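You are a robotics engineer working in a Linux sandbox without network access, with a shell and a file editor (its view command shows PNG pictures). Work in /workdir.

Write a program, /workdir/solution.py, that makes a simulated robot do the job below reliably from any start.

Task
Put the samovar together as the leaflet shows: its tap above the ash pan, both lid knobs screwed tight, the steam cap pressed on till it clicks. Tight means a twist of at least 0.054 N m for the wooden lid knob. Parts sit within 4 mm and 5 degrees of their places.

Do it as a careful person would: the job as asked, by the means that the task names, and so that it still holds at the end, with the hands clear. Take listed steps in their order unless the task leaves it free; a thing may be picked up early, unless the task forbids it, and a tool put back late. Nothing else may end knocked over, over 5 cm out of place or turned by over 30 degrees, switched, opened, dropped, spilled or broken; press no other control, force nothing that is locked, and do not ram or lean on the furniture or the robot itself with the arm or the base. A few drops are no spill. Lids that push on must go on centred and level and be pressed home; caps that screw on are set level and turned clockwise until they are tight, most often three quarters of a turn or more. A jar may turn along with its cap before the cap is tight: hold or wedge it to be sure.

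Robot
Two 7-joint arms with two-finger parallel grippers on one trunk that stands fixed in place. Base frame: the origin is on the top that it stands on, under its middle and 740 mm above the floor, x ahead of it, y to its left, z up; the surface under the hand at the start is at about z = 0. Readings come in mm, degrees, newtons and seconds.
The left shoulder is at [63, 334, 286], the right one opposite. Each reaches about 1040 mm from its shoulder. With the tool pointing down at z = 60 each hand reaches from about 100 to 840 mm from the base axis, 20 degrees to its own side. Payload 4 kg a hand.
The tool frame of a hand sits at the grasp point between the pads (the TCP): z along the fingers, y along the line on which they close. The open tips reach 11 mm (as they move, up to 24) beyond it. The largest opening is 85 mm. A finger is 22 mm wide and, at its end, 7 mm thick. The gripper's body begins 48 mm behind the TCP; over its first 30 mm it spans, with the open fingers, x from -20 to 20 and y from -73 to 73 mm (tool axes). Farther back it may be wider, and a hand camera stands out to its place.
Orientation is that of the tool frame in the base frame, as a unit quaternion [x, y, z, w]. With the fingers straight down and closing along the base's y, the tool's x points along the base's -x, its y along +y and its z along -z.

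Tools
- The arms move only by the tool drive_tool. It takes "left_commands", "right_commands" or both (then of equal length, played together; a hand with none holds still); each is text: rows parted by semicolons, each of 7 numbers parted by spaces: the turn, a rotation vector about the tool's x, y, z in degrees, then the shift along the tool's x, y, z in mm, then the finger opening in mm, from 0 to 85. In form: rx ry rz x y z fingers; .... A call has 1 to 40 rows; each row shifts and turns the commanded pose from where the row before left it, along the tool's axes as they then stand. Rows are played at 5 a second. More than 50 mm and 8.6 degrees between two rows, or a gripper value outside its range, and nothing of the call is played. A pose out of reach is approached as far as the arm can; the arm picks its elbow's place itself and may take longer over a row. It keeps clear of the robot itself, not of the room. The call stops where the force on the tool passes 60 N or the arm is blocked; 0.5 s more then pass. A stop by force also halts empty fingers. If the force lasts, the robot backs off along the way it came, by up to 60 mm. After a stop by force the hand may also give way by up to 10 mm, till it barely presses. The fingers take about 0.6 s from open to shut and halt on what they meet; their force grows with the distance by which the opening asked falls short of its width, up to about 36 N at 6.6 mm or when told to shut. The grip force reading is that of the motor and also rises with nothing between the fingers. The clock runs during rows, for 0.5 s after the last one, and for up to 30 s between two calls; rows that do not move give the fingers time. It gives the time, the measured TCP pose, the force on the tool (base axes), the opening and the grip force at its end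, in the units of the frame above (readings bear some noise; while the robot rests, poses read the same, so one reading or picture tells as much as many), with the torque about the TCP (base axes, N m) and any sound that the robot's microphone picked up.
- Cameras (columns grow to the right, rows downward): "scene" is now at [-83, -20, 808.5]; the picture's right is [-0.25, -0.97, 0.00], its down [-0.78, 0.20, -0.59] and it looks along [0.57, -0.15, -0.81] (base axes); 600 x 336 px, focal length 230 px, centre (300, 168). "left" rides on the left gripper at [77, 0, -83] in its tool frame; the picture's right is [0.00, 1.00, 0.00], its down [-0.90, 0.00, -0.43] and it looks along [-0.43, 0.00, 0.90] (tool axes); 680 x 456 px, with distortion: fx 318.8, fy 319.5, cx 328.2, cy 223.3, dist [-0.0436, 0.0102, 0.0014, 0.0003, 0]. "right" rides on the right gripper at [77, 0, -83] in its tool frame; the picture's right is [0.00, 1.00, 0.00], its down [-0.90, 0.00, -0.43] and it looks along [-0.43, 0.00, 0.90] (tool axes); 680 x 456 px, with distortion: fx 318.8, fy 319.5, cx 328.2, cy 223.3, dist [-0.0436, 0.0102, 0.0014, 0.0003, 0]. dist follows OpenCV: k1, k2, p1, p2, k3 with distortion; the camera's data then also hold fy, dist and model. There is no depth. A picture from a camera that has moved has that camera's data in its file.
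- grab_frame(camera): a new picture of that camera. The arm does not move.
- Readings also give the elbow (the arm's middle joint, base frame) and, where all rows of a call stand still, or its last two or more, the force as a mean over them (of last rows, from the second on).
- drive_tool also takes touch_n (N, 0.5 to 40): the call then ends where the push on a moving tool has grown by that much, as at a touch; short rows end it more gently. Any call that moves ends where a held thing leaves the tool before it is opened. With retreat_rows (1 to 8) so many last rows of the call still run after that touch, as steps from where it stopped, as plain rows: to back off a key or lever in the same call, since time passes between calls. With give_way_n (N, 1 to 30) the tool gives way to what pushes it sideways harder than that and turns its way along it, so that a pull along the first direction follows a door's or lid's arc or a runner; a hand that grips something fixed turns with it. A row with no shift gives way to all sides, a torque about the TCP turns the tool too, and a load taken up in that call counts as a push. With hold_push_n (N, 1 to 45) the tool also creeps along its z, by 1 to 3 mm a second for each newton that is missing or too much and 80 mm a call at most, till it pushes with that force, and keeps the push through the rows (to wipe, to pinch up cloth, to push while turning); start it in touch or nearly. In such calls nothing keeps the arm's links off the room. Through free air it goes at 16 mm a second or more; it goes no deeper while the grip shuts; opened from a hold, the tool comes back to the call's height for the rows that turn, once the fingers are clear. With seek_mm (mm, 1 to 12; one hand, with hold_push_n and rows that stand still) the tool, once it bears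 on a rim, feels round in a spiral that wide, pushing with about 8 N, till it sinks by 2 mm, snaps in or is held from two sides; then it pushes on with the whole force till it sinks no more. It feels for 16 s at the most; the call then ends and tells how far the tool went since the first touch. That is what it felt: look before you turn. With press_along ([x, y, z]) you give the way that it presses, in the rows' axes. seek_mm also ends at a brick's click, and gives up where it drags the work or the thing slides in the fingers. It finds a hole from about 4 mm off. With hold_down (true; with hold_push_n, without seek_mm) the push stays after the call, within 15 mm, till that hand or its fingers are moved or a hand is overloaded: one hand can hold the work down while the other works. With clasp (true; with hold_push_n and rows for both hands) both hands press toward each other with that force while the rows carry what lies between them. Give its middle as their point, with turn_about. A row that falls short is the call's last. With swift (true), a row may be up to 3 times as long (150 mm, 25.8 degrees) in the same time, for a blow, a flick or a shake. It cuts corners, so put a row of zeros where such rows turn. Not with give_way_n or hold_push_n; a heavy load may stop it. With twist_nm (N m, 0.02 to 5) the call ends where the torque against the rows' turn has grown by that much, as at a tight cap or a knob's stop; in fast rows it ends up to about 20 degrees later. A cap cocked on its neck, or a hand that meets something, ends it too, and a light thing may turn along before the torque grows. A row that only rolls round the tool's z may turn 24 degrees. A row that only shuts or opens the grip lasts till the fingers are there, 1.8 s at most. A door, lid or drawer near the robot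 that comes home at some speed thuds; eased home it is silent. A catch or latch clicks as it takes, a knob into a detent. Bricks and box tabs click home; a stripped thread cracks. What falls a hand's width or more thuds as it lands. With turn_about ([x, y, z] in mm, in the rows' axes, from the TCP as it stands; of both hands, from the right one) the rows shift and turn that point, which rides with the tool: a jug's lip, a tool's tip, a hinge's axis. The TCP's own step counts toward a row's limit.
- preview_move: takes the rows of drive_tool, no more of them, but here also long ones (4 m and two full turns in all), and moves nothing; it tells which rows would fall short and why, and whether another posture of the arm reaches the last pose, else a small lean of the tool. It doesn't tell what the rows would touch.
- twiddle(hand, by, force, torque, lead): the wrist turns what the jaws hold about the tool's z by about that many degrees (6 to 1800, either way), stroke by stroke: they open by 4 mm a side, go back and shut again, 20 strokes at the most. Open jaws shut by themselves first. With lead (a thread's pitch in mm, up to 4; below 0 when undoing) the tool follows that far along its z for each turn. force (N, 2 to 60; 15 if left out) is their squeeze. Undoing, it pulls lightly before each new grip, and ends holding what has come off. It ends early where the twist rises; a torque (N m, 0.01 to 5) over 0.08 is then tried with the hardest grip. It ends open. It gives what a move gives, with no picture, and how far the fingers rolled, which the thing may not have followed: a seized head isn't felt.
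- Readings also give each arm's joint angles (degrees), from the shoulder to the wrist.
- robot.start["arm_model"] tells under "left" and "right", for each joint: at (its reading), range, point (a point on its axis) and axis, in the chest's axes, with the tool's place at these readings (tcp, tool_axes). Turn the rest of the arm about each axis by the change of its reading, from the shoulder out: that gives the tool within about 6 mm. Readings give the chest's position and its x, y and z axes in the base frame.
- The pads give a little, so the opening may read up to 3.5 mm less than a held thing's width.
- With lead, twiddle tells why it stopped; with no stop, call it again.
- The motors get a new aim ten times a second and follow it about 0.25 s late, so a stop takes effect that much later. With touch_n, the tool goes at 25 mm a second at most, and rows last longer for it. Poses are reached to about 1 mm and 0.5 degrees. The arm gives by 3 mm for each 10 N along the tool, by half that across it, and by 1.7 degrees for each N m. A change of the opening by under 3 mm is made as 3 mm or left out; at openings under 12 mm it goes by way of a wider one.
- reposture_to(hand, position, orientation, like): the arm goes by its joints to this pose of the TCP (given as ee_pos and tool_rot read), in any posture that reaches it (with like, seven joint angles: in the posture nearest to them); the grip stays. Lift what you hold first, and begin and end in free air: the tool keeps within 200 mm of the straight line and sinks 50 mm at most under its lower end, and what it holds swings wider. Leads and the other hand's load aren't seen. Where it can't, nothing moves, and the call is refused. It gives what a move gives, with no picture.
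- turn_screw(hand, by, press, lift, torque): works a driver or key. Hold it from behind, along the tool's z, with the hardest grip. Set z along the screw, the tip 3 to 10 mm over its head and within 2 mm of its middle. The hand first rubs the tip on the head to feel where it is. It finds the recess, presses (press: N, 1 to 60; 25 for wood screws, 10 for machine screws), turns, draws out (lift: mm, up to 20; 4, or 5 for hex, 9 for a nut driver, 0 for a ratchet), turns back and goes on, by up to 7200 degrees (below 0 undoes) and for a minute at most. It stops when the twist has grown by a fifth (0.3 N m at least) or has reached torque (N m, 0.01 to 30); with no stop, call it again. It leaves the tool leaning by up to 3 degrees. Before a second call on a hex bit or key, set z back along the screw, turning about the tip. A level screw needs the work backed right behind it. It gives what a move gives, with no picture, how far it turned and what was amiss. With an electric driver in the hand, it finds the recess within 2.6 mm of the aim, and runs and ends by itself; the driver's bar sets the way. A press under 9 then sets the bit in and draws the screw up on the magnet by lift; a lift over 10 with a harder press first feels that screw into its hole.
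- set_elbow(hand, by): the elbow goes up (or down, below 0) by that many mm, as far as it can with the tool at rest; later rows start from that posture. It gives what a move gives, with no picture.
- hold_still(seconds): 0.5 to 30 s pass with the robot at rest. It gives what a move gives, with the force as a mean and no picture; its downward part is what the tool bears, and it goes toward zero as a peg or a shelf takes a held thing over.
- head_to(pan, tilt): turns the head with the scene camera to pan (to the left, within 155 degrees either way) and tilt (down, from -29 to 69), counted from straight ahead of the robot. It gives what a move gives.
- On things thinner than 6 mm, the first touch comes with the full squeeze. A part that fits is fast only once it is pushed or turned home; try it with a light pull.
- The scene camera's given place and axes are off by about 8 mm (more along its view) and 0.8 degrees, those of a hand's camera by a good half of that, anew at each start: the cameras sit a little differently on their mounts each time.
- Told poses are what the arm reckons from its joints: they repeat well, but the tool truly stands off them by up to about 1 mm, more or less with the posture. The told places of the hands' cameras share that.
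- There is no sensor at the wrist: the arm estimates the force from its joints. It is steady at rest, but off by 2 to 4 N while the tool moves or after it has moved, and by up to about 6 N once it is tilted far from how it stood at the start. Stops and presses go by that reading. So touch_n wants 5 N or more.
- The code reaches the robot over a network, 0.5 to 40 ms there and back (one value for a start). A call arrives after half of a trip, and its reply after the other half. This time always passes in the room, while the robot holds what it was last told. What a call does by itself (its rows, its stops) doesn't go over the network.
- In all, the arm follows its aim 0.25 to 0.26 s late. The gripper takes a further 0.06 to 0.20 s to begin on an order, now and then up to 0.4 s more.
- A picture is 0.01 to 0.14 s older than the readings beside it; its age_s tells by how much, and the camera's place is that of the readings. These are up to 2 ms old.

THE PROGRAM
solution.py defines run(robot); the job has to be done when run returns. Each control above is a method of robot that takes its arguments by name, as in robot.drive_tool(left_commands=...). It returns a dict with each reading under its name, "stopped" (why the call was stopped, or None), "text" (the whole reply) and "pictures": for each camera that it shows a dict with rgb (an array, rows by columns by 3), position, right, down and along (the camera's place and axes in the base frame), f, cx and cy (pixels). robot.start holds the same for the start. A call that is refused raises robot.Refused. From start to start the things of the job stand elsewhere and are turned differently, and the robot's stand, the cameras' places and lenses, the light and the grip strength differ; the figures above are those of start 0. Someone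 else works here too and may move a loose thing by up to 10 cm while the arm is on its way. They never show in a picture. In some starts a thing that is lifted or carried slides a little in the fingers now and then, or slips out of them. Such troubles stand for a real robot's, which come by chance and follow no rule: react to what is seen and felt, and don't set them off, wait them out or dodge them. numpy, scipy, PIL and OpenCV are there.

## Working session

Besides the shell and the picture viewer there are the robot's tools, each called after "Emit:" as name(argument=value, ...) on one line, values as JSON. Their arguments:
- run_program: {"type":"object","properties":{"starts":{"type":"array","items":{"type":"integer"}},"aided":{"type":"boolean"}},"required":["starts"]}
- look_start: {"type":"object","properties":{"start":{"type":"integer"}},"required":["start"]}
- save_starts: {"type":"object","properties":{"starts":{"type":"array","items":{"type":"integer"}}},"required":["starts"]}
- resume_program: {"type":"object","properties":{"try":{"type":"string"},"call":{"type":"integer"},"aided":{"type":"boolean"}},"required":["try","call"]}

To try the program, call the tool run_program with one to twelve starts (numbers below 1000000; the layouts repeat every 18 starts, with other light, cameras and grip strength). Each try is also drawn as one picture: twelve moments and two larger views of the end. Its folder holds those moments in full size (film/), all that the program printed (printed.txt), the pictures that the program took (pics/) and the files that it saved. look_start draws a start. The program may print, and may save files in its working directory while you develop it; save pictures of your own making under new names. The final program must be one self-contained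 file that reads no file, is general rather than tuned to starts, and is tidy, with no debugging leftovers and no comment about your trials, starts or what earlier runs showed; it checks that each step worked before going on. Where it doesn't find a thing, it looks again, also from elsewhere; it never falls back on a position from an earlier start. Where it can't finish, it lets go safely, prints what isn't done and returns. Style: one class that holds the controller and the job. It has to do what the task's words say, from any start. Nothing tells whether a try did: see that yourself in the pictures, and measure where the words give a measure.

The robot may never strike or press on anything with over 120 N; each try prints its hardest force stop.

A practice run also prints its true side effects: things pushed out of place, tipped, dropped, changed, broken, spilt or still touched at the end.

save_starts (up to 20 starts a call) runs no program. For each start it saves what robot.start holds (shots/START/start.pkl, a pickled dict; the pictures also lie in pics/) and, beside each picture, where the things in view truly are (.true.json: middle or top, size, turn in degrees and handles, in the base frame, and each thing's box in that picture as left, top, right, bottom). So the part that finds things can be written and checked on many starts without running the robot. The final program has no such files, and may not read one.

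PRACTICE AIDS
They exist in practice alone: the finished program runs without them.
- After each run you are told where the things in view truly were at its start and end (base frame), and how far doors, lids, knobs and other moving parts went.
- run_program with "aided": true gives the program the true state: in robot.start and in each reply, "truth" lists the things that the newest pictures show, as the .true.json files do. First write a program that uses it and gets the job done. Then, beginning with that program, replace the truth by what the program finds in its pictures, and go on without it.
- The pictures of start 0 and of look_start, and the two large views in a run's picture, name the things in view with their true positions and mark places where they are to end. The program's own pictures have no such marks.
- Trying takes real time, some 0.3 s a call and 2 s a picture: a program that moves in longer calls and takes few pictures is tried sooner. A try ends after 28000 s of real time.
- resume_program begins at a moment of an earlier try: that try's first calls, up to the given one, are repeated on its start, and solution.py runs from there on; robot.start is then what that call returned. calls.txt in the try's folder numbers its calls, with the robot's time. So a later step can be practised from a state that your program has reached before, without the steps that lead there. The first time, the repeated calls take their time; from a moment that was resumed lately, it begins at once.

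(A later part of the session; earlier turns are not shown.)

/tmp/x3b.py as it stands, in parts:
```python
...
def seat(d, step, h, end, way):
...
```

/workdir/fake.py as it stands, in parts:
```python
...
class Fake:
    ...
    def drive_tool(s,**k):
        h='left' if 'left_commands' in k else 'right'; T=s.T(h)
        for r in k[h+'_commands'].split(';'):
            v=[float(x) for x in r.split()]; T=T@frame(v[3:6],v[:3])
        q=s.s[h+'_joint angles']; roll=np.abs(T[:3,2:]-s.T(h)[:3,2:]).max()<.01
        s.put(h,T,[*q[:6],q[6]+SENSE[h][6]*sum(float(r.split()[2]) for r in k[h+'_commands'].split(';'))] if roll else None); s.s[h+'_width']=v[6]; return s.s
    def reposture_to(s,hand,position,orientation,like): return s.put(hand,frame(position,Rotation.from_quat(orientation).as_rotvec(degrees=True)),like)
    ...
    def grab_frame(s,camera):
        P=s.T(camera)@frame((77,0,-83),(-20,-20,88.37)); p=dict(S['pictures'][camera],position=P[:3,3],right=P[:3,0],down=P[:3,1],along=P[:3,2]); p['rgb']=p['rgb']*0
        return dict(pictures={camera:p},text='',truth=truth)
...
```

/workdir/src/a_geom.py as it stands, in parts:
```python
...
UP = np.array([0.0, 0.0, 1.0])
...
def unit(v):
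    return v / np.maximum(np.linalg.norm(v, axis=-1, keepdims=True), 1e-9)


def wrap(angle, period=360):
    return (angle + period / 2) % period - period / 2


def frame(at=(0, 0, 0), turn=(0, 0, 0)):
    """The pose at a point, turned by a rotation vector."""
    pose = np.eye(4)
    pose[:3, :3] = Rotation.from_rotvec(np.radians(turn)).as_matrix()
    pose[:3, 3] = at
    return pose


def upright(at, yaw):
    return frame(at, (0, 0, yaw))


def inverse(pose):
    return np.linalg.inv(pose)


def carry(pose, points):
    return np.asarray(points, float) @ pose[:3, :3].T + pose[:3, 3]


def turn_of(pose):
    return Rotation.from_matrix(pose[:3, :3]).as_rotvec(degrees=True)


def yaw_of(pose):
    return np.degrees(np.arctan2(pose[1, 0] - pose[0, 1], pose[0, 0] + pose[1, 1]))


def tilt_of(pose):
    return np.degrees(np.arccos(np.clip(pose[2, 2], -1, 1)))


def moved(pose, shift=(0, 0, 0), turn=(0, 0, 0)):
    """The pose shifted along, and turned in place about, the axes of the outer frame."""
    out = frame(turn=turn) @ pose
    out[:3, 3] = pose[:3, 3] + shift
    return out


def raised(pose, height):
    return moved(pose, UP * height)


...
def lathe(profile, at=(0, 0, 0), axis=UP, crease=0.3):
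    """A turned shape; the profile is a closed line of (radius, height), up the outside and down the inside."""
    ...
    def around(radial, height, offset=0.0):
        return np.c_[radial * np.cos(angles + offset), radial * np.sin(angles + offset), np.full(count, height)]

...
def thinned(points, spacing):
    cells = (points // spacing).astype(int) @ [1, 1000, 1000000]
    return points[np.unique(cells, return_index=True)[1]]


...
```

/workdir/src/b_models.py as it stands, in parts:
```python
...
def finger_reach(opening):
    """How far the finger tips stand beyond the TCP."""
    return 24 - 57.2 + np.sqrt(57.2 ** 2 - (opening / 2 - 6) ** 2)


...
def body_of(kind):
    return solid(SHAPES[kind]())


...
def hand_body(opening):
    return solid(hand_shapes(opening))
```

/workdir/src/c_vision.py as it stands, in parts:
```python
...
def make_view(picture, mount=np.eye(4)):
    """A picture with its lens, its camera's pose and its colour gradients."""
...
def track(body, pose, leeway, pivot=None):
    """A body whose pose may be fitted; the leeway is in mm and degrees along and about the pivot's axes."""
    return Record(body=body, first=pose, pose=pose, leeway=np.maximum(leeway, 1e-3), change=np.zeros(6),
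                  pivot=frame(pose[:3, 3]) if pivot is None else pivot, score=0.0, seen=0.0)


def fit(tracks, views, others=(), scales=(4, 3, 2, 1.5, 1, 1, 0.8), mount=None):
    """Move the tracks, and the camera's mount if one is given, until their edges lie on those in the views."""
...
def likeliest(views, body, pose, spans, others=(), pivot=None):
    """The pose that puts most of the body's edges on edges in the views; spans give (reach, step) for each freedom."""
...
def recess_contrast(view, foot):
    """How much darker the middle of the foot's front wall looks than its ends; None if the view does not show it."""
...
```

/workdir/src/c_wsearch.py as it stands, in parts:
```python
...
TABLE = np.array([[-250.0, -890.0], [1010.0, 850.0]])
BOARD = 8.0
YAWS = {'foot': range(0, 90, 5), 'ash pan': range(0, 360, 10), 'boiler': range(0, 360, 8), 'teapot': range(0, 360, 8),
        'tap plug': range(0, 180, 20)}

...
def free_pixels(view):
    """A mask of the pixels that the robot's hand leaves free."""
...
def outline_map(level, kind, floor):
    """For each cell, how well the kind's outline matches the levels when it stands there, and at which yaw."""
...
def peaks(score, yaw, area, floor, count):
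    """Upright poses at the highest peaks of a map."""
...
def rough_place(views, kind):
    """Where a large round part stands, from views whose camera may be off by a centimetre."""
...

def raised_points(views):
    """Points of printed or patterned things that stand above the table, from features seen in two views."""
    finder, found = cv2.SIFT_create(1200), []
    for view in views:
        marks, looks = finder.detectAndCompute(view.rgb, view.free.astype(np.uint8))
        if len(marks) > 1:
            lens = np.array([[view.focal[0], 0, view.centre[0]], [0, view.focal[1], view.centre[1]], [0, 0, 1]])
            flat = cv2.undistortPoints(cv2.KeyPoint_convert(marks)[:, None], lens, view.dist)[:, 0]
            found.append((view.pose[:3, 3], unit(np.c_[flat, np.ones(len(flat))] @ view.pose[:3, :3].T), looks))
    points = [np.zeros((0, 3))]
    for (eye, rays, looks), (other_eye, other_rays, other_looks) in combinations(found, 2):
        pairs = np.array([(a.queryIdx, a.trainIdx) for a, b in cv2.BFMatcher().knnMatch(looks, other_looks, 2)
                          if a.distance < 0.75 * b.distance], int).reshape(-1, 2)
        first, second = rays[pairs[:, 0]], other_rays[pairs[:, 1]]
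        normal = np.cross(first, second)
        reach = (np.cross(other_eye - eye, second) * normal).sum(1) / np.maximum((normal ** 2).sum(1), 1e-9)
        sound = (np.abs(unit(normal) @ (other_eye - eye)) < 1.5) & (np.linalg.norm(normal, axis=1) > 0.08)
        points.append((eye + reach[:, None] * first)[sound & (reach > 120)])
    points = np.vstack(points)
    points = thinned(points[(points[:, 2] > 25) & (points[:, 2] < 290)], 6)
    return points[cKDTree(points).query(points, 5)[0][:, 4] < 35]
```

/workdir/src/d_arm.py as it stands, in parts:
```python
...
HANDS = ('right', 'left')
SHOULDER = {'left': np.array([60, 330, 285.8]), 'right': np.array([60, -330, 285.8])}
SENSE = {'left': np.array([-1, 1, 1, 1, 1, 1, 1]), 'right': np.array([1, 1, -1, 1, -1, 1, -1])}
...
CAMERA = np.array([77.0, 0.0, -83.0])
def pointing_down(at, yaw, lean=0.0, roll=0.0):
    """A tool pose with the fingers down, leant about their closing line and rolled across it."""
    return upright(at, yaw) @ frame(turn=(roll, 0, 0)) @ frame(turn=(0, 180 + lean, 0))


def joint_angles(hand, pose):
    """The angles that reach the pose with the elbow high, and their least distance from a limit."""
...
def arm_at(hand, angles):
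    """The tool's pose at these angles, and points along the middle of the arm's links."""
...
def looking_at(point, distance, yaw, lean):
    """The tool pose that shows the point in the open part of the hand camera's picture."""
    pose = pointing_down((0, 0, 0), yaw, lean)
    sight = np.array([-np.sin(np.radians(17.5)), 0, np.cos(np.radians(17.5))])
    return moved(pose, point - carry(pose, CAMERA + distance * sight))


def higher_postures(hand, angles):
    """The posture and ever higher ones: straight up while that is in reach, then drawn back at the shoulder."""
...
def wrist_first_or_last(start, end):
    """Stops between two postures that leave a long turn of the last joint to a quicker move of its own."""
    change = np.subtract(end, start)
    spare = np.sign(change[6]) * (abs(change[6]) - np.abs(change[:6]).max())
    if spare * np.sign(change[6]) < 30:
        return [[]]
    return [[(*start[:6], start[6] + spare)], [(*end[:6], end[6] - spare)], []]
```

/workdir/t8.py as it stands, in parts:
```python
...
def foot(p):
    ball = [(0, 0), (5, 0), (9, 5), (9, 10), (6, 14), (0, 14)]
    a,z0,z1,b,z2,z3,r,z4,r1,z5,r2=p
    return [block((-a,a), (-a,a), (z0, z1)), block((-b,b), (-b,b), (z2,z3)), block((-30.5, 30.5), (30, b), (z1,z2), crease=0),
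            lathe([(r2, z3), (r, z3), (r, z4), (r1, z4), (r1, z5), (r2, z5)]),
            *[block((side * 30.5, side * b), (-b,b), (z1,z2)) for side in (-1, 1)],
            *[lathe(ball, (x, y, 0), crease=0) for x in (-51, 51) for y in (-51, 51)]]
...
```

```bash
cd /workdir && python - <<'E'
s=open('src/c_wsearch.py').read()
s=s[:s.index('def raised_points')]+'''def feature_points(views):
    """Points in the room at which printed or patterned marks show in two views."""
    finder, found = cv2.SIFT_create(1200), []
    for view in views:
        marks, looks = finder.detectAndCompute(view.rgb, view.free.astype(np.uint8))
        if len(marks) > 1:
            lens = np.array([[view.focal[0], 0, view.centre[0]], [0, view.focal[1], view.centre[1]], [0, 0, 1]])
            flat = cv2.undistortPoints(cv2.KeyPoint_convert(marks)[:, None], lens, view.dist)[:, 0]
            found.append((view.pose[:3, 3], unit(np.c_[flat, np.ones(len(flat))] @ view.pose[:3, :3].T), looks))
    points = [np.zeros((0, 3))]
    for (eye, rays, looks), (other_eye, other_rays, other_looks) in combinations(found, 2):
        pairs = np.array([(a.queryIdx, a.trainIdx) for a, b in cv2.BFMatcher().knnMatch(looks, other_looks, 2)
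                          if a.distance < 0.75 * b.distance], int).reshape(-1, 2)
        first, second = rays[pairs[:, 0]], other_rays[pairs[:, 1]]
        normal = np.cross(first, second)
        reach = (np.cross(other_eye - eye, second) * normal).sum(1) / np.maximum((normal ** 2).sum(1), 1e-9)
        sound = (np.abs(unit(normal) @ (other_eye - eye)) < 1.5) & (np.linalg.norm(normal, axis=1) > 0.08)
        points.append((eye + reach[:, None] * first)[sound & (reach > 120)])
    return np.vstack(points)


def leaflet_face(views):
    """Points all over the standing leaflet's face: the steep plane that bears the most marks."""
    points = feature_points(views)
    points = thinned(points[(points[:, 2] > 25) & (points[:, 2] < LEAFLET_HEIGHT)], 6)
    if len(points) < 30:
        return np.zeros((0, 3))
    a, b, c = points[np.random.default_rng(0).integers(len(points), size=(3, 400))]
    normals = unit(np.cross(b - a, c - a))
    near = np.abs(((points - a[:, None]) * normals[:, None]).sum(2)) < 4
    steep = np.linalg.norm(normals[:, :2], axis=1) > 0.6
    points = points[near[(near.sum(1) * steep).argmax()]]
    middle = points.mean(0)
    normal = np.linalg.svd(points - middle, full_matrices=False)[2][2]
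    across = unit(np.cross(UP, normal))
    slope = np.cross(normal, across)
    if len(points) < 30 or slope[2] < 0.6:
        return np.zeros((0, 3))
    left, right = np.percentile((points - middle) @ across, [2, 98])
    return np.array([middle + across * side + slope * (height - middle[2]) / slope[2]
                     for side in np.arange(left - 50, right + 60, 10) for height in range(0, LEAFLET_HEIGHT, 10)])
'''
s=s.replace("BOARD = 8.0\n","BOARD = 8.0\nLEAFLET_HEIGHT = 280\n")
open('src/c_wsearch.py','w').write(s)
E
cat > src/e_steps.py <<'E'


# ---------------------------------------------------------------- the leaflet's steps

ALL_ROUND = tuple(range(0, 360, 30))
HALVES = (0, 180)


def step(name, base, seat, depth, grips, alike=(0,), **more):
    """A part's seat on its base, how deep it goes in, its grips, and the turns that leave it looking alike.

    It may also have a way in other than downward, a height at which it rests proud until it is fastened,
    and a choice of spins at its seat.
    """
    usual = dict(kind=name, way=-UP, proud=0.0, spins=alike)
    return Record(name=name, base=base, seat=np.array(seat), depth=depth, grips=grips, alike=alike, **{**usual, **more})


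def pinches(at, width, bite, yaws=(0,), leans=(0, -10, 10, -20, 20), roll=0, spare=14, about=(0,)):
    """Grips as tool poses in the part's frame, with the finger tips a bite beyond the point that they pinch."""
    return [Record(pose=upright((0, 0, 0), turn) @ pointing_down(at, yaw, lean, roll if yaw < 180 else -roll)
                   @ frame(UP * (bite - finger_reach(width))), width=width, lean=lean,
                   opening=min(width + spare, 85), release=min(width + spare - 6, 85))
            for turn in about for yaw in yaws for lean in leans]


STEPS = [
    step('ash pan', 'foot', (0, -19.3, 20), 69, way=np.array([0.0, 1.0, 0.0]),
         grips=pinches((0, -41, 13), 15.8, 5, [90], (-20, -30)) + pinches((0, -41, 13), 15.8, 5, [270], (20, 30))),
    step('grate', 'foot', (0, 0, 62.5), 21.5, pinches((0, 0, 20), 14, 9), ALL_ROUND),
    step('boiler', 'foot', (0, 0, 72.3), 12, pinches((0, 60.6, 115), 3, 20, HALVES, (0, -10, 10), roll=8, spare=28,
                                                     about=(0, 45, 135, 180, 225, 315))),
    step('tap plug', 'boiler', (0, -95, 28.7), 21.3, pinches((0, 0, 38), 27.8, 7, [90]), HALVES),
    step('flue pipe', 'boiler', (0, 0, 19.7), 13, pinches((0, 0, 138), 41.8, 13), ALL_ROUND),
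    step('lid', 'boiler', (0, 0, 118), 43, pinches((0, 0, 16), 49.6, 2.5, range(45, 360, 90), [0])),
    step('steam cap', 'lid', (0, 44, 12.5), 7, pinches((0, 0, 9), 15.8, 5), ALL_ROUND, proud=2.2, spins=(90, 270)),
    *[step(side + ' knob', 'lid', (x, 0, 12.5), 9, pinches((0, 0, 16), 20.8, 8, leans=[0]), ALL_ROUND,
           kind='knob', proud=4.2, spins=HALVES) for side, x in (('left', -47), ('right', 47))],
    step('crown', 'flue pipe', (0, 0, 135.8), 14, pinches((0, 0, 36), 76.6, 9), ALL_ROUND),
    step('teapot', 'crown', (0, 0, 33.7), 7, pinches((55.5, 0, 35), 8, 14, HALVES, (0, -10, 10))),
    step('strainer', 'teapot', (0, 0, 34.3), 31.7, pinches((0, 0, 37), 53.8, 4), ALL_ROUND),
    step('teapot lid', 'strainer', (0, 0, 34.3), 6.3, pinches((0, 0, 24), 13.4, 5.5), ALL_ROUND),
]
E
cat > src/f_job.py <<'E'


# ---------------------------------------------------------------- the controller and the job

STANDING = np.array([5, 5, 1, 0, 0, 5])
SEATED = np.array([3, 3, 1, 1.5, 1.5, 4])
SLIDING = np.array([0.6, 0.4, 4, 1.5, 5, 0.7])
FINE = (2, 1.5, 1, 1, 0.8)
LARGEST_FIRST = ('boiler', 'lid', 'crown', 'foot', 'teapot', 'teapot lid', 'strainer', 'grate', 'flue pipe', 'ash pan',
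                 'knob', 'steam cap', 'tap plug')
CONVINCING = {'knob': 0.52, 'steam cap': 0.52, 'tap plug': 0.33}
STATIONS = [('left', (500, 120)), ('right', (450, -450)), ('right', (540, -170)), ('right', (500, 80)),
            ('right', (220, -140)), ('left', (540, 330)), ('left', (280, 200)), ('right', (250, -560)),
            ('left', (350, 560))]
PECKS = [np.zeros(2)] + [radius * np.array([np.cos(angle), np.sin(angle)]) for radius, count in ((1.1, 5), (2.2, 7))
                         for angle in np.arange(count) * 4 * np.pi / count]
STROKE, KNOB_TORQUE = 90, 0.1


class Setback(Exception):
    """Something went wrong that another attempt may mend."""


class SamovarAssembler:
    def __init__(self, robot):
        self.robot, self.state = robot, robot.start
        self.opening = dict.fromkeys(HANDS, 85.0)
        self.aim = {hand: self.tool(hand) for hand in HANDS}
        self.mounts = {hand: Record(change=np.zeros(6), known=False) for hand in HANDS}
        self.parts = {name: Record(name=name, kind=kind, body=body_of(kind), pose=None, seated=name == 'foot')
                      for name, kind in [('foot', 'foot')] + [(s.name, s.kind) for s in STEPS]}
        self.foot = self.parts['foot']
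        self.leaflet = np.zeros((0, 3))
        self.free_spots = []
        self.held = None
        self.snapped = False

    # ------------------------------------------------------------ moving

    def tool(self, hand):
        pose = frame(self.state[hand + '_ee_pos'])
        pose[:3, :3] = Rotation.from_quat(self.state[hand + '_tool_rot']).as_matrix()
        return pose

    def drive(self, hand, steps, **options):
        """Play steps, each a pose relative to the one before; tells whether the call was stopped."""
        rows = [' '.join('%.3f' % v for v in [*turn_of(s), *s[:3, 3], self.opening[hand]]) for s in steps]
        self.state = self.robot.drive_tool(**{hand + '_commands': ';'.join(rows)}, **options)
        aim = reduce(np.matmul, steps, self.aim[hand])
        astray = self.state['stopped'] or distance(aim, self.tool(hand)) > 3
        self.aim[hand] = self.tool(hand) if astray else aim
        for sound in re.findall(r'\b(snap|click|pop)\b', ' '.join(re.findall(r'heard:(.*)', self.state['text']))):
            self.snapped = sound != 'pop'
        return self.state['stopped']

    def glide(self, hand, goal, pace=25.0, **options):
        """Move straight to a pose nearby, by so many mm a row; tells whether the call was stopped."""
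        change = inverse(self.aim[hand]) @ goal
        shift, turn = change[:3, 3], turn_of(change)
        count = int(np.clip(np.ceil(max(np.linalg.norm(shift) / pace, np.linalg.norm(turn) / 8.4)), 1, 39))
        poses = [frame(shift * share, turn * share) for share in np.linspace(0, 1, count + 1)]
        return self.drive(hand, [inverse(a) @ b for a, b in zip(poses, poses[1:])] + [np.eye(4)], **options)

    def jaws(self, hand, opening):
        self.opening[hand] = opening
        self.drive(hand, [np.eye(4)])
        return self.state[hand + '_width']

    def roll(self, hand, angle):
        """Turn the last joint by an angle."""
        count = min(int(abs(angle) // 8.4) + 1, 39)
        if self.drive(hand, [frame(turn=UP * angle * SENSE[hand][6] / count)] * count + [np.eye(4)]):
            raise Setback('the wrist was stopped')

    def known(self, *ignored):
        """The parts whose places are known, but for the one in hand."""
        return [part for part in self.parts.values() if part.pose is not None
                and not any(part is other for other in (*ignored, self.held and self.held.part))]

    def obstacles(self, *ignored):
        """A search tree of points on the things around, and on the robot's posts."""
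        posts = [lathe([(0, 0), (radius, 0), (radius, height), (0, height)], (x, y, 0)).rows[::12, :3] for
                 x, y, radius, height in ((0, 0, 45, 130), (-110, 0, 30, 800), (60, 330, 55, 220), (60, -330, 55, 220))]
        return cKDTree(np.vstack([self.leaflet, *posts, *[carry(p.pose, p.body.skin) for p in self.known(*ignored)]]))

    def room_at(self, hand, angles, obstacles):
        """How much room the arm, its hand and their load have at these angles, up to 40 mm."""
        pose, links = arm_at(hand, angles)
        points = hand_body(round(self.state[hand + '_width'])).rough
        if self.held and self.held.hand == hand:
            points = np.vstack([points, carry(self.held.pose, self.held.part.body.rough)])
        points = carry(pose, points)
        return min(40, points[:, 2].min() - 8, obstacles.query(points, distance_upper_bound=40)[0].min(),
                   obstacles.query(links[4:], distance_upper_bound=105)[0].min() - 65)

    def first_free(self, hand, poses, room):
        """The first of the poses that is within reach and leaves that much room, or None."""
        obstacles = self.obstacles()
        for pose in poses:
            angles, margin = joint_angles(hand, pose)
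            if margin > 4 and self.room_at(hand, angles, obstacles) >= room:
                return pose
        return None

    def travel(self, hand, goal):
        """Go to a pose by the joints, by way of higher postures where things are in the way."""
        here, (there, margin) = np.array(self.state[hand + '_joint angles']), joint_angles(hand, goal)
        if margin < 1:
            raise Setback('a pose is out of reach')
        obstacles = self.obstacles()
        needed = min(28, 0.7 * self.room_at(hand, here, obstacles), 0.7 * self.room_at(hand, there, obstacles))
        ups, downs = higher_postures(hand, here), higher_postures(hand, there)

        @lru_cache(maxsize=None)
        def is_clear(a, b):
            between = np.linspace(a, b, int(np.abs(np.subtract(a, b)) @ [4, 4, 3, 3, 2, 2, 1] / 6) + 2)
            return all(self.room_at(hand, angles, obstacles) >= needed for angles in between)

        ways = ([*ups[:up + 1], *between, *downs[down::-1]]
                for up, down in sorted(product(range(len(ups)), range(len(downs))), key=sum)
                for between in wrist_first_or_last(ups[up], downs[down]))
        way = next((way for way in ways if all(is_clear(a, b) for a, b in zip(way, way[1:]))), None)
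        if way is None:
            raise Setback('there is no clear way')
        for before, angles in zip(way, way[1:]):
            if before[:6] == angles[:6]:
                self.roll(hand, angles[6] - before[6])
            else:
                self.reposture(hand, goal if angles is way[-1] else arm_at(hand, angles)[0], angles)
            self.feel_load()
        self.glide(hand, goal)

    def reposture(self, hand, pose, angles):
        self.state = self.robot.reposture_to(hand=hand, position=pose[:3, 3].tolist(), like=list(angles),
                                             orientation=Rotation.from_matrix(pose[:3, :3]).as_quat().tolist())
        self.aim[hand] = self.tool(hand) if self.state['stopped'] else pose
        if self.state['stopped']:
            self.feel_load()
            raise Setback('the arm was stopped')

    def park(self, hand):
        goal = pointing_down((300, 540 * np.sign(SHOULDER[hand][1]), 380), 180)
        if distance(self.tool(hand), goal) > 20:
            self.travel(hand, goal)

    def make_way_for(self, hand):
        self.park(HANDS[hand == HANDS[0]])

    # ------------------------------------------------------------ seeing

    def look(self, hand):
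        change, tool = self.mounts[hand].change, self.tool(hand)
        picture = {**self.robot.grab_frame(camera=hand)['pictures'][hand], 'position': carry(tool, CAMERA)}
        view = make_view(picture, frame(change[:3], change[3:]))
        view.hand, view.tool = hand, tool
        view.screens = [(hand_body(round(self.state[hand + '_width'])), tool)]
        view.free = free_pixels(view)
        if self.held and self.held.hand == hand:
            self.see_load(view)
            view.screens.append((self.held.part.body, self.held.part.pose))
        return view

    def look_all_round(self, hand, spot):
        """Four views from high over a spot, with the wrist turned on between them."""
        self.make_way_for(hand)
        rolls = np.array([-135, -45, 45, 135]) * (1 if self.state[hand + '_joint angles'][6] < 0 else -1)
        inward = unit(SHOULDER[hand][:2] - spot)
        choices = (joint_angles(hand, pointing_down((*(spot + inward * nearer), height), 180))
                   for nearer in range(0, 600, 40) for height in (max(335, self.stack_top() + 65), 335))
        obstacles = self.obstacles()
        angles = next((angles for angles, margin in choices if margin > 8 and
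                       all(self.room_at(hand, [*angles[:6], roll], obstacles) >= 35 for roll in rolls)), None)
        if angles is None:
            return []
        self.opening[hand] = 85
        self.travel(hand, arm_at(hand, [*angles[:6], rolls[0]])[0])
        views = [self.look(hand)]
        for turn in np.diff(rolls):
            self.roll(hand, turn)
            views.append(self.look(hand))
        return views

    def look_from(self, hand, part, sides, lean):
        """Slanting views of a part from close by, from about these bearings."""
        top, views = carry(part.pose, part.body.rough)[:, 2].max(), []
        point = np.r_[part.pose[:2, 3], max(top - 25, (top + part.pose[2, 3]) / 2)]
        for side in sides:
            choices = product((0, 20, -20, 40, -40), (175, 215, 270), (lean, lean + 10, lean - 15))
            pose = self.first_free(hand, (looking_at(point, away + 0.4 * np.ptp(part.body.rough[:, 0]),
                                                     side + 180 + turn, slant) for turn, away, slant in choices), 30)
            if pose is not None:
                self.travel(hand, pose)
                views.append(self.look(hand))
        return views

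    def scenery(self, *ignored):
        return [(part.body, part.pose) for part in self.known(*ignored)]

    def measure(self, part, views, leeway, reach):
        """Fit a part's pose to the views, within a reach of where it is thought to be."""
        others = self.scenery(part)
        spans = dict(x=(reach, 1.5), y=(reach, 1.5), yaw=(42 * (part.kind == 'tap plug' and not part.seated), 6))
        found = fit([track(part.body, likeliest(views, part.body, part.pose, spans, others), leeway)], views, others, FINE)
        found.sure = found.score > 0.85 * CONVINCING.get(part.kind, 0.4)
        return found

    def calibrate(self, hand, views):
        """Find how the camera sits on the hand, from views of the larger parts from several sides."""
        mount, views = self.mounts[hand], [view for view in views if view.hand == hand]
        parts = [part for part in self.known() if part.kind in LARGEST_FIRST[:5]]
        if not views:
            return
        things = ([(part.body, part.pose) for part in parts]
                  or [(body_of(kind), rough_place(views, kind)) for kind in ('lid', 'crown')])
        tracks = [track(body, pose, STANDING * (0.4 if parts else 1.5)) for body, pose in things]
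        fit(tracks, views, scales=(() if mount.known else (18, 8, 4)) + FINE, mount=mount)
        mount.known = max(thing.score for thing in tracks) > 0.5
        if not mount.known:
            mount.change = np.zeros(6)
            for view in views:
                view.pose = view.told

    def search(self, parts, views):
        """Look for these parts all over the table."""
        level = lru_cache(maxsize=None)(partial(level_edges, views, TABLE))
        for part in sorted(parts, key=lambda part: LARGEST_FIRST.index(part.kind)):
            others, floor = self.scenery(), 0 if part is self.foot else BOARD
            taken = cKDTree(np.vstack([carry(pose, body.skin)[:, :2] for body, pose in others] + [(9e3, 9e3)]))
            clear = (pose for pose, match in peaks(*outline_map(level, part.kind, floor), TABLE, floor, 25) if match > 0.1
                     and np.mean(taken.query(carry(pose, part.body.rough)[:, :2])[0] < 3) < 0.2)
            fits = []
            for pose in islice(clear, 4):
                near = [view for view in views if np.linalg.norm((view.pose - pose)[:2, 3]) < 330]
                fits.append(fit([track(part.body, pose, STANDING * [1, 1, 3, 1, 1, 1])], near, others, (3, *FINE[:4])))
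            best = max(fits, key=lambda found: found.score * min(found.seen, 50), default=None)
            if best and best.score > CONVINCING.get(part.kind, 0.4) and best.seen > 40:
                part.pose = upright((*best.pose[:2, 3], BOARD * (best.pose[2, 3] > BOARD / 2)), yaw_of(best.pose))
                if part.kind == 'lid':
                    part.pose = likeliest(views, body_of('lid marks'), part.pose, dict(yaw=(180, 1.5)))

    def survey(self, stations, least):
        """Look from one station after another until every part's place is known."""
        missing, views = [part for part in self.parts.values() if part.pose is None], []
        for number, (hand, spot) in enumerate(stations, 1):
            views += self.look_all_round(hand, np.array(spot))
            if number < least:
                continue
            for hand in HANDS:
                if not self.mounts[hand].known:
                    self.calibrate(hand, views)
            for part in missing:
                part.pose = None
            self.search(missing, [view for view in views if self.mounts[view.hand].known])
            if len(self.known()) == len(self.parts):
                break
        return views

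    def find_again(self, part):
        """Search for a part that is not where it was, from over that place first."""
        spot, part.pose = part.pose[:2, 3], None
        hand = self.nearest_hand(spot)
        self.survey([(hand, spot), (hand, spot + 130 * unit(SHOULDER[hand][:2] - spot)), *STATIONS], 1)
        self.insist_on_all_parts()

    def insist_on_all_parts(self):
        missing = [part.name for part in self.parts.values() if part.pose is None]
        if missing:
            raise GiveUp('could not find the ' + ', '.join(missing))

    def nearest_hand(self, spot):
        return min(HANDS, key=lambda hand: np.linalg.norm(SHOULDER[hand][:2] - spot) + 999 * (not self.mounts[hand].known))

    def find_front(self, views):
        """Turn the foot's frame so that its front is the wall with the ash pan's recess."""
        hand = self.nearest_hand(self.foot.pose[:2, 3])
        self.make_way_for(hand)

        def contrast(pose, views, unseen):
            values = [value for view in views if (value := recess_contrast(view, pose)) is not None]
            return np.median(values) if values else unseen

        sides = [self.foot.pose @ upright((0, 0, 0), turn) for turn in range(0, 360, 90)]
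        darkness = []
        for side in sorted(sides, key=lambda side: -contrast(side, views, 0.1 - 0.02 * side[0, 1])):
            self.foot.pose = side
            close = self.look_from(hand, self.foot, [yaw_of(side) - 90], -28)
            found = self.measure(self.foot, close, STANDING * [1, 1, 0.2, 1, 1, 1], 4.5)
            if close and not found.sure:
                self.find_again(self.foot)
                raise Setback('the foot was moved')
            darkness.append((contrast(found.pose, close, 0.1), found.pose))
            if darkness[-1][0] > 0.25:
                break
        self.foot.pose = max(darkness, key=lambda pair: pair[0])[1]
        self.foot.front_known = True

    # ------------------------------------------------------------ choosing grips

    def stack(self):
        return [part for part in self.known() if part.seated]

    def stack_top(self):
        return max([carry(part.pose, part.body.rough)[:, 2].max() for part in self.stack()], default=0)

    def goal_of(self, step):
        base = self.parts[step.base].pose
        return upright(carry(upright(base[:3, 3], yaw_of(base)), step.seat), yaw_of(self.foot.pose))

    def option(self, hand, pose, opening, obstacles, rise):
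        """How awkward it is to stand at the pose and rise from it (infinite if it can't be), and the wrist's angle."""
        (angles, margin), (higher, higher_margin) = (joint_angles(hand, raised(pose, height)) for height in (0, rise))
        margin = min(margin, higher_margin)
        if margin < 4 or np.abs(angles - higher).max() > 60:
            return np.inf, 0
        points = carry(pose, hand_body(round(opening)).skin[::3])
        room = min(15, points[:, 2].min() - 5, obstacles.query(arm_at(hand, angles)[1][4:])[0].min() - 75,
                   *[obstacles.query(points + UP * height, distance_upper_bound=15)[0].min() for height in (0, 20, 40)])
        return (np.inf if room < 3.5 else 40 / room + 40 / min(margin, 25)), angles[6]

    def plan(self, step, start, goal, rise):
        """The hand, the grip and the turns of start and goal with which a part is best moved; None if there is none."""
        obstacles, best = self.obstacles(self.parts[step.name]), Record(cost=np.inf)
        wrist_range = 120 if step.kind == 'knob' else 180
        for grip, hand in product(sorted(step.grips, key=lambda grip: abs(grip.lean)), HANDS):
            basic = abs(grip.lean) / 4 + 4 * (self.tool(hand)[1, 3] * np.sign(SHOULDER[hand][1]) > 500)
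            if basic + 8.5 >= best.cost or not self.mounts[hand].known:
                continue
            picks = [(turn, *self.option(hand, turned_by(start, turn) @ grip.pose, grip.opening, obstacles,
                                         hover_height(step, grip))) for turn in step.alike]
            drops = [(spin, *self.option(hand, turned_by(goal, spin) @ grip.pose, grip.release, obstacles, rise))
                     for spin in step.spins if min(pick[1] for pick in picks) < np.inf]
            for (turn, taking, first), (spin, placing, second) in product(picks, drops):
                rolling = abs(first - self.state[hand + '_joint angles'][6]) + abs(second - first) + abs(second) / 2
                cost = basic + taking + placing + rolling / 150
                if cost < best.cost and abs(second) < wrist_range:
                    best = Record(cost=cost, hand=hand, grip=grip, turn=turn, spin=spin)
        return best if best.cost < np.inf else None

    def rise_over_stack(self, goal):
        return self.stack_top() + 22 - goal[2, 3]

    # ------------------------------------------------------------ taking

    def take(self, step, plan):
        """Go over the part, make sure of its place, and grip it."""
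        part, hand, grip = self.parts[step.name], plan.hand, plan.grip
        part.pose, above = turned_by(part.pose, plan.turn), hover_height(step, grip)
        self.make_way_for(hand)
        self.opening[hand] = grip.opening
        self.travel(hand, raised(part.pose @ grip.pose, above))
        found = self.measure(part, [self.look(hand)], STANDING * [1, 1, 0.3, 1, 1, 1], 12)
        if not found.sure:
            self.find_again(part)
            raise Setback('it was not where it had been')
        change, part.pose = inverse(part.pose) @ found.pose, found.pose
        if np.linalg.norm(change[:3, 3]) > 6 or abs(yaw_of(change)) > 15:
            raise Setback('it stands a little differently than was thought')
        self.glide(hand, raised(part.pose @ grip.pose, above - 15), 6)
        if self.glide(hand, part.pose @ grip.pose, 5, touch_n=8):
            raise Setback('the fingers met something')
        width = self.jaws(hand, 0)
        view = self.look(hand)
        found = fit([track(part.body, part.pose, [1, 2, 0.2, 1, 0.3, 3], view.tool)], [view], self.scenery(part), FINE)
        if abs(width - grip.width) > 2.5 or found.score < 0.2:
            self.jaws(hand, grip.opening)
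            raise Setback('the grip is not as it should be')
        self.held = Record(part=part, step=step, hand=hand, grip=grip, pose=inverse(view.tool) @ found.pose,
                           width=width, score=found.score, home=found.pose)

    def feel_load(self):
        held = self.held
        if held and self.state[held.hand + '_width'] < min(held.width - 2, held.width / 2):
            held.part.pose, self.held = self.tool(held.hand) @ held.pose, None
            raise Lost(held.part)

    def see_load(self, view):
        """Follow a part that has slid in the fingers."""
        self.feel_load()
        held = self.held
        body, others, expected = held.part.body, self.scenery(), view.tool @ held.pose
        found = fit([track(body, expected, SLIDING, view.tool)], [view], others, FINE)
        if found.score < 0.85 * held.score:
            start = likeliest([view], body, expected, dict(z=(21, 1), pitch=(27, 1.5)), others, view.tool)
            other = fit([track(body, start, SLIDING, view.tool)], [view], others, FINE)
            found = other if other.score > max(found.score + 0.08, 0.7 * held.score) else found
        slide = inverse(expected) @ found.pose
        if np.linalg.norm(carry(slide, body.rough) - body.rough, axis=1).max() > 1.3:
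            held.pose = inverse(view.tool) @ found.pose
        held.part.pose = view.tool @ held.pose

    def lift(self):
        held = self.held
        self.glide(held.hand, raised(self.aim[held.hand], 55), 8)
        self.feel_load()

    # ------------------------------------------------------------ placing

    def end_of(self, step, spin):
        """The tool's pose when its load sits on its base."""
        return raised(turned_by(self.goal_of(step), spin), step.proud) @ inverse(self.held.pose)

    def way_of(self, step):
        return self.goal_of(step)[:3, :3] @ step.way

    def bring(self, step, spin):
        """Carry the load to just before its seat, making sure of its base from two sides on the way."""
        hand, base = self.held.hand, self.parts[step.base]

        def before_seat():
            way = self.way_of(step)
            return moved(self.end_of(step, spin), UP * (way[2] == 0) - way * (step.depth + 5 - step.proud))

        hover = before_seat()
        hover[2, 3] = self.end_of(step, spin)[2, 3] + self.rise_over_stack(self.goal_of(step))
        reach, sideways = 55 + 0.55 * np.ptp(self.held.part.body.rough[:, 0]), unit(hover[:3, 1] * [1, 1, 0])
        sideways *= np.sign(sideways @ (self.held.pose[1, 3] * hover[:3, 1] * (abs(self.held.pose[1, 3]) > 30) * 99
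                                        + (self.tool(hand) - hover)[:3, 3]))
        aside = self.first_free(hand, (moved(hover, sideways * reach * share + UP * more)
                                       for more in (0, 40) for share in (1, -1, 0.6, -0.6)), 15)
        self.travel(hand, hover if aside is None else aside)
        views = [self.look(hand)]
        if self.glide(hand, hover, 20):
            raise Setback('the load met something')
        views.append(self.look(hand))
        found = self.measure(base, views, STANDING * [1, 1, 0.3, 1, 1, 1], 6)
        if not found.sure:
            raise Lost(self.foot)
        base.pose = upright((*found.pose[:2, 3], base.pose[2, 3]), yaw_of(found.pose))
        if tilt_of(self.held.part.pose) > 15:
            raise Setback('it has turned in the fingers')
        front = before_seat()
        if self.aim[hand][2, 3] > front[2, 3] + 30:
            self.glide(hand, raised(front, 20), 10)
        if self.glide(hand, front, 5, touch_n=8):
            self.feel_load()
            raise Setback('the load met something')

    def insert(self, end, way, depth):
        """Feel the load into its place, trying a little to the sides where it stands on a rim."""
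        held, level = self.held, way[2] == 0
        hand, goal = held.hand, end @ held.pose
        for offset in PECKS:
            aside = np.cross(way, UP) * offset[0] + UP * (0.9 + offset[1] / 2) if level else np.r_[offset, 0]
            end = moved(goal, aside) @ inverse(held.pose)
            self.glide(hand, moved(end, -way * (depth + 2.5)), 4)
            self.glide(hand, moved(end, way * (1.2 if level else 4)), 2 if level else 1.5, touch_n=5)
            self.look(hand)
            short = (goal - held.part.pose)[:3, 3] @ way
            if short < min(depth / 2, 3.3) and tilt_of(held.part.pose) < 4:
                return
            self.glide(hand, moved(self.aim[hand], -way * (depth + 2.5 - short)), 4)
            self.look(hand)
        raise Setback('it does not go in')

    def let_go(self):
        held, self.held = self.held, None
        self.jaws(held.hand, held.grip.release)

    def withdraw(self, hand):
        """Draw the open fingers off along their length, then rise clear of the things around."""
        self.glide(hand, self.aim[hand] @ frame(-30 * UP), 8)
        near = [carry(part.pose, part.body.rough)[:, 2].max() for part in self.known()
                if np.linalg.norm((part.pose - self.aim[hand])[:2, 3]) < 110]
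        self.glide(hand, raised(self.aim[hand], max(max(near, default=0) + 55 - self.aim[hand][2, 3], 15)), 15)

    def set_down(self, spot, spin=0):
        """Stand the load on a free spot."""
        held = self.held
        end = turned_by(spot, spin) @ inverse(held.pose)
        self.travel(held.hand, raised(end, 55))
        self.look(held.hand)
        self.insert(turned_by(spot, spin) @ inverse(held.pose), -UP, 22)
        self.let_go()
        self.withdraw(held.hand)

    # ------------------------------------------------------------ fastening

    def screw_tight(self, hand):
        """Turn the knob between the fingers clockwise, a stroke at a time, until it resists."""
        middle = self.aim[hand]
        for count in range(30):
            start = raised(middle, -0.2 * min(count, 16)) @ frame(turn=-UP * STROKE / 2)
            if self.glide(hand, start):
                raise Setback('the fingers met something')
            self.state = self.robot.twiddle(hand=hand, by=STROKE, force=15, torque=KNOB_TORQUE, lead=1.0)
            self.aim[hand] = self.tool(hand)
            if self.state['stopped']:
                self.glide(hand, raised(middle, (self.aim[hand] - middle)[2, 3]))
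                return
        raise Setback('it does not get tight')

    def press_home(self, hand, part):
        """Press the cap with the shut finger tips, ever harder, until it snaps on."""
        top = carry(part.pose, UP * np.ptp(part.body.rows[:, 2]))
        self.glide(hand, self.aim[hand] @ frame(-22 * UP), 8)
        self.jaws(hand, 0)
        pose = moved(self.aim[hand], top - carry(self.aim[hand], UP * finger_reach(0)))
        self.glide(hand, raised(pose, 3), 4)
        for force in (16, 28, 40, 40):
            self.glide(hand, raised(pose, -19), 1, touch_n=force)
            if self.snapped:
                return
            self.glide(hand, raised(pose, 1), 3)
        raise Setback('it does not click')

    # ------------------------------------------------------------ the job

    def misfit(self, step, pose):
        """How far a part stands off its seat, as a share of what is allowed."""
        off = inverse(self.goal_of(step)) @ pose
        twist = 0 if step.alike is ALL_ROUND else wrap(yaw_of(off), 360 / len(step.alike))
        return max(np.linalg.norm(off[:3, 3]) / 4, tilt_of(off) / 5, abs(twist) / 5)

    def confirm(self, step, hand):
        """Check that the part sits as it should, looking from more sides where that is in doubt."""
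        part, goal = self.parts[step.name], self.goal_of(step)
        part.pose, part.seated = upright(goal[:3, 3], yaw_of(part.pose)), True
        views, side = [self.look(hand)], yaw_of(self.tool(hand) @ frame(turn=(0, 180, 0))) - 180
        found = self.measure(part, views, SEATED, 1.5)
        if not found.sure or self.misfit(step, found.pose) > 0.6:
            views += self.look_from(hand, part, (side - 80, side + 80), -15)
            start = likeliest(views, part.body, part.pose, dict(x=(7.5, 1.5), y=(7.5, 1.5), z=(12, 1.5)), self.scenery(part))
            part.pose = start
            found = self.measure(part, views, SEATED * [1, 1, 3, 3, 3, 1], 1.5)
        part.pose, part.seated = found.pose, found.sure and self.misfit(step, found.pose) < 0.85
        if not found.sure:
            raise Lost(part)
        if not part.seated:
            raise Setback('it does not sit right')
        part.pose = upright((*found.pose[:2, 3], goal[2, 3]), yaw_of(found.pose))

    def pass_on(self, step):
        """Move a part to a free spot from which one hand can bring it to its seat."""
        part, goal = self.parts[step.name], self.goal_of(step)
        for spot in self.free_spots:
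            spot = upright(spot[:3, 3], yaw_of(part.pose))
            if self.obstacles(part).query(carry(spot, part.body.rough))[0].min() < 20:
                continue
            plan = self.plan(step, spot, goal, self.rise_over_stack(goal)) and self.plan(step, part.pose, spot, 55)
            if plan:
                self.take(step, plan)
                self.lift()
                return self.set_down(spot, plan.spin)
        raise GiveUp('no hand can bring the %s to its place' % step.name)

    def assemble(self, step):
        part, goal = self.parts[step.name], self.goal_of(step)
        plan = self.plan(step, part.pose, goal, self.rise_over_stack(goal))
        if plan is None:
            self.pass_on(step)
            return self.assemble(step)
        hand, off = plan.hand, (inverse(goal) @ part.pose)[:3, 3]
        begun = np.linalg.norm(np.cross(off, step.way)) < 8 and abs(off @ step.way) < step.depth + 5
        if begun and step.proud and abs(off[2]) < step.proud + 2:
            self.opening[hand] = plan.grip.release
            end = turned_by(moved(goal, (part.pose - goal)[:3, 3]), plan.spin) @ plan.grip.pose
            self.travel(hand, raised(end, 60))
            self.glide(hand, end, 5, touch_n=8)
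        else:
            self.take(step, plan)
            if not begun:
                self.free_spots.append(self.held.home)
                self.lift()
                self.bring(step, plan.spin)
            spin = wrap(yaw_of(part.pose) - yaw_of(goal)) if begun and step.alike is ALL_ROUND else plan.spin
            self.snapped = False
            self.insert(self.end_of(step, spin), self.way_of(step), step.depth - step.proud)
            self.let_go()
        if step.kind == 'knob':
            self.screw_tight(hand)
        elif step.kind == 'steam cap':
            self.press_home(hand, part)
        self.withdraw(hand)
        self.confirm(step, hand)

    def recover(self, setback):
        """After a setback: put a load back, get clear, and find what was lost."""
        held = self.held
        try:
            if held:
                way = self.way_of(held.step)
                if way[2] == 0 and distance(held.part.pose, self.goal_of(held.step)) < held.step.depth:
                    self.glide(held.hand, moved(self.aim[held.hand], -way * held.step.depth), 4)
                self.glide(held.hand, raised(self.aim[held.hand], max(self.rise_over_stack(held.part.pose), 20)), 8)
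                self.set_down(held.home if held.home[2, 3] < 2 * BOARD else self.free_spots[-1])
        except Lost as lost:
            setback = lost
        for hand in HANDS:
            if self.room_at(hand, self.state[hand + '_joint angles'], self.obstacles()) < 15:
                self.withdraw(hand)
        if isinstance(setback, Lost):
            self.find_lost(setback.part)

    def find_lost(self, part):
        if part is not self.foot:
            return self.find_again(part)
        before = self.foot.pose
        riding = {other.name: inverse(before) @ other.pose for other in self.stack()}
        for name in riding:
            self.parts[name].pose = before if name == 'foot' else None
        self.find_again(part)

    def persist(self, what, action):
        for _ in range(6):
            try:
                return action()
            except (Setback, self.robot.Refused) as setback:
                print('%s: %s; trying again' % (what, setback))
                self.recover(setback)
        raise GiveUp('the %s could not be done' % what)

    def prepare(self):
        for hand in HANDS:
            if self.aim[hand][2, 3] < 330:
                self.glide(hand, raised(self.aim[hand], 335 - self.aim[hand][2, 3]))
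        views = self.survey(STATIONS, 4)
        if len(self.known()) < len(self.parts):
            self.survey(STATIONS, 2)
        self.insist_on_all_parts()
        for hand in HANDS:
            self.calibrate(hand, views)
        self.leaflet = leaflet_face([view for view in views if self.mounts[view.hand].known])
        self.persist('search for the front', partial(self.find_front, views))

    def run(self):
        try:
            self.prepare()
            for step in STEPS:
                self.persist(step.name, partial(self.assemble, step))
        except (GiveUp, Setback, self.robot.Refused) as reason:
            print('Stopping: %s.' % reason)
        self.finish()
        missing = [part.name for part in self.parts.values() if not part.seated]
        print('Not done: ' + ', '.join(missing) + '.' if missing else 'The samovar is assembled.')

    def finish(self):
        """Leave nothing in the hands and take them out of the way."""
        try:
            if self.held:
                hand = self.held.hand
                self.glide(hand, raised(self.aim[hand], -self.held.part.pose[2, 3] - 5), 5, touch_n=6)
                self.let_go()
                self.withdraw(hand)
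            for hand in HANDS:
                self.park(hand)
        except (Setback, self.robot.Refused) as reason:
            print('The hands could not be parked: %s.' % reason)


def run(robot):
    SamovarAssembler(robot).run()
E
```

```text
(no output)
```

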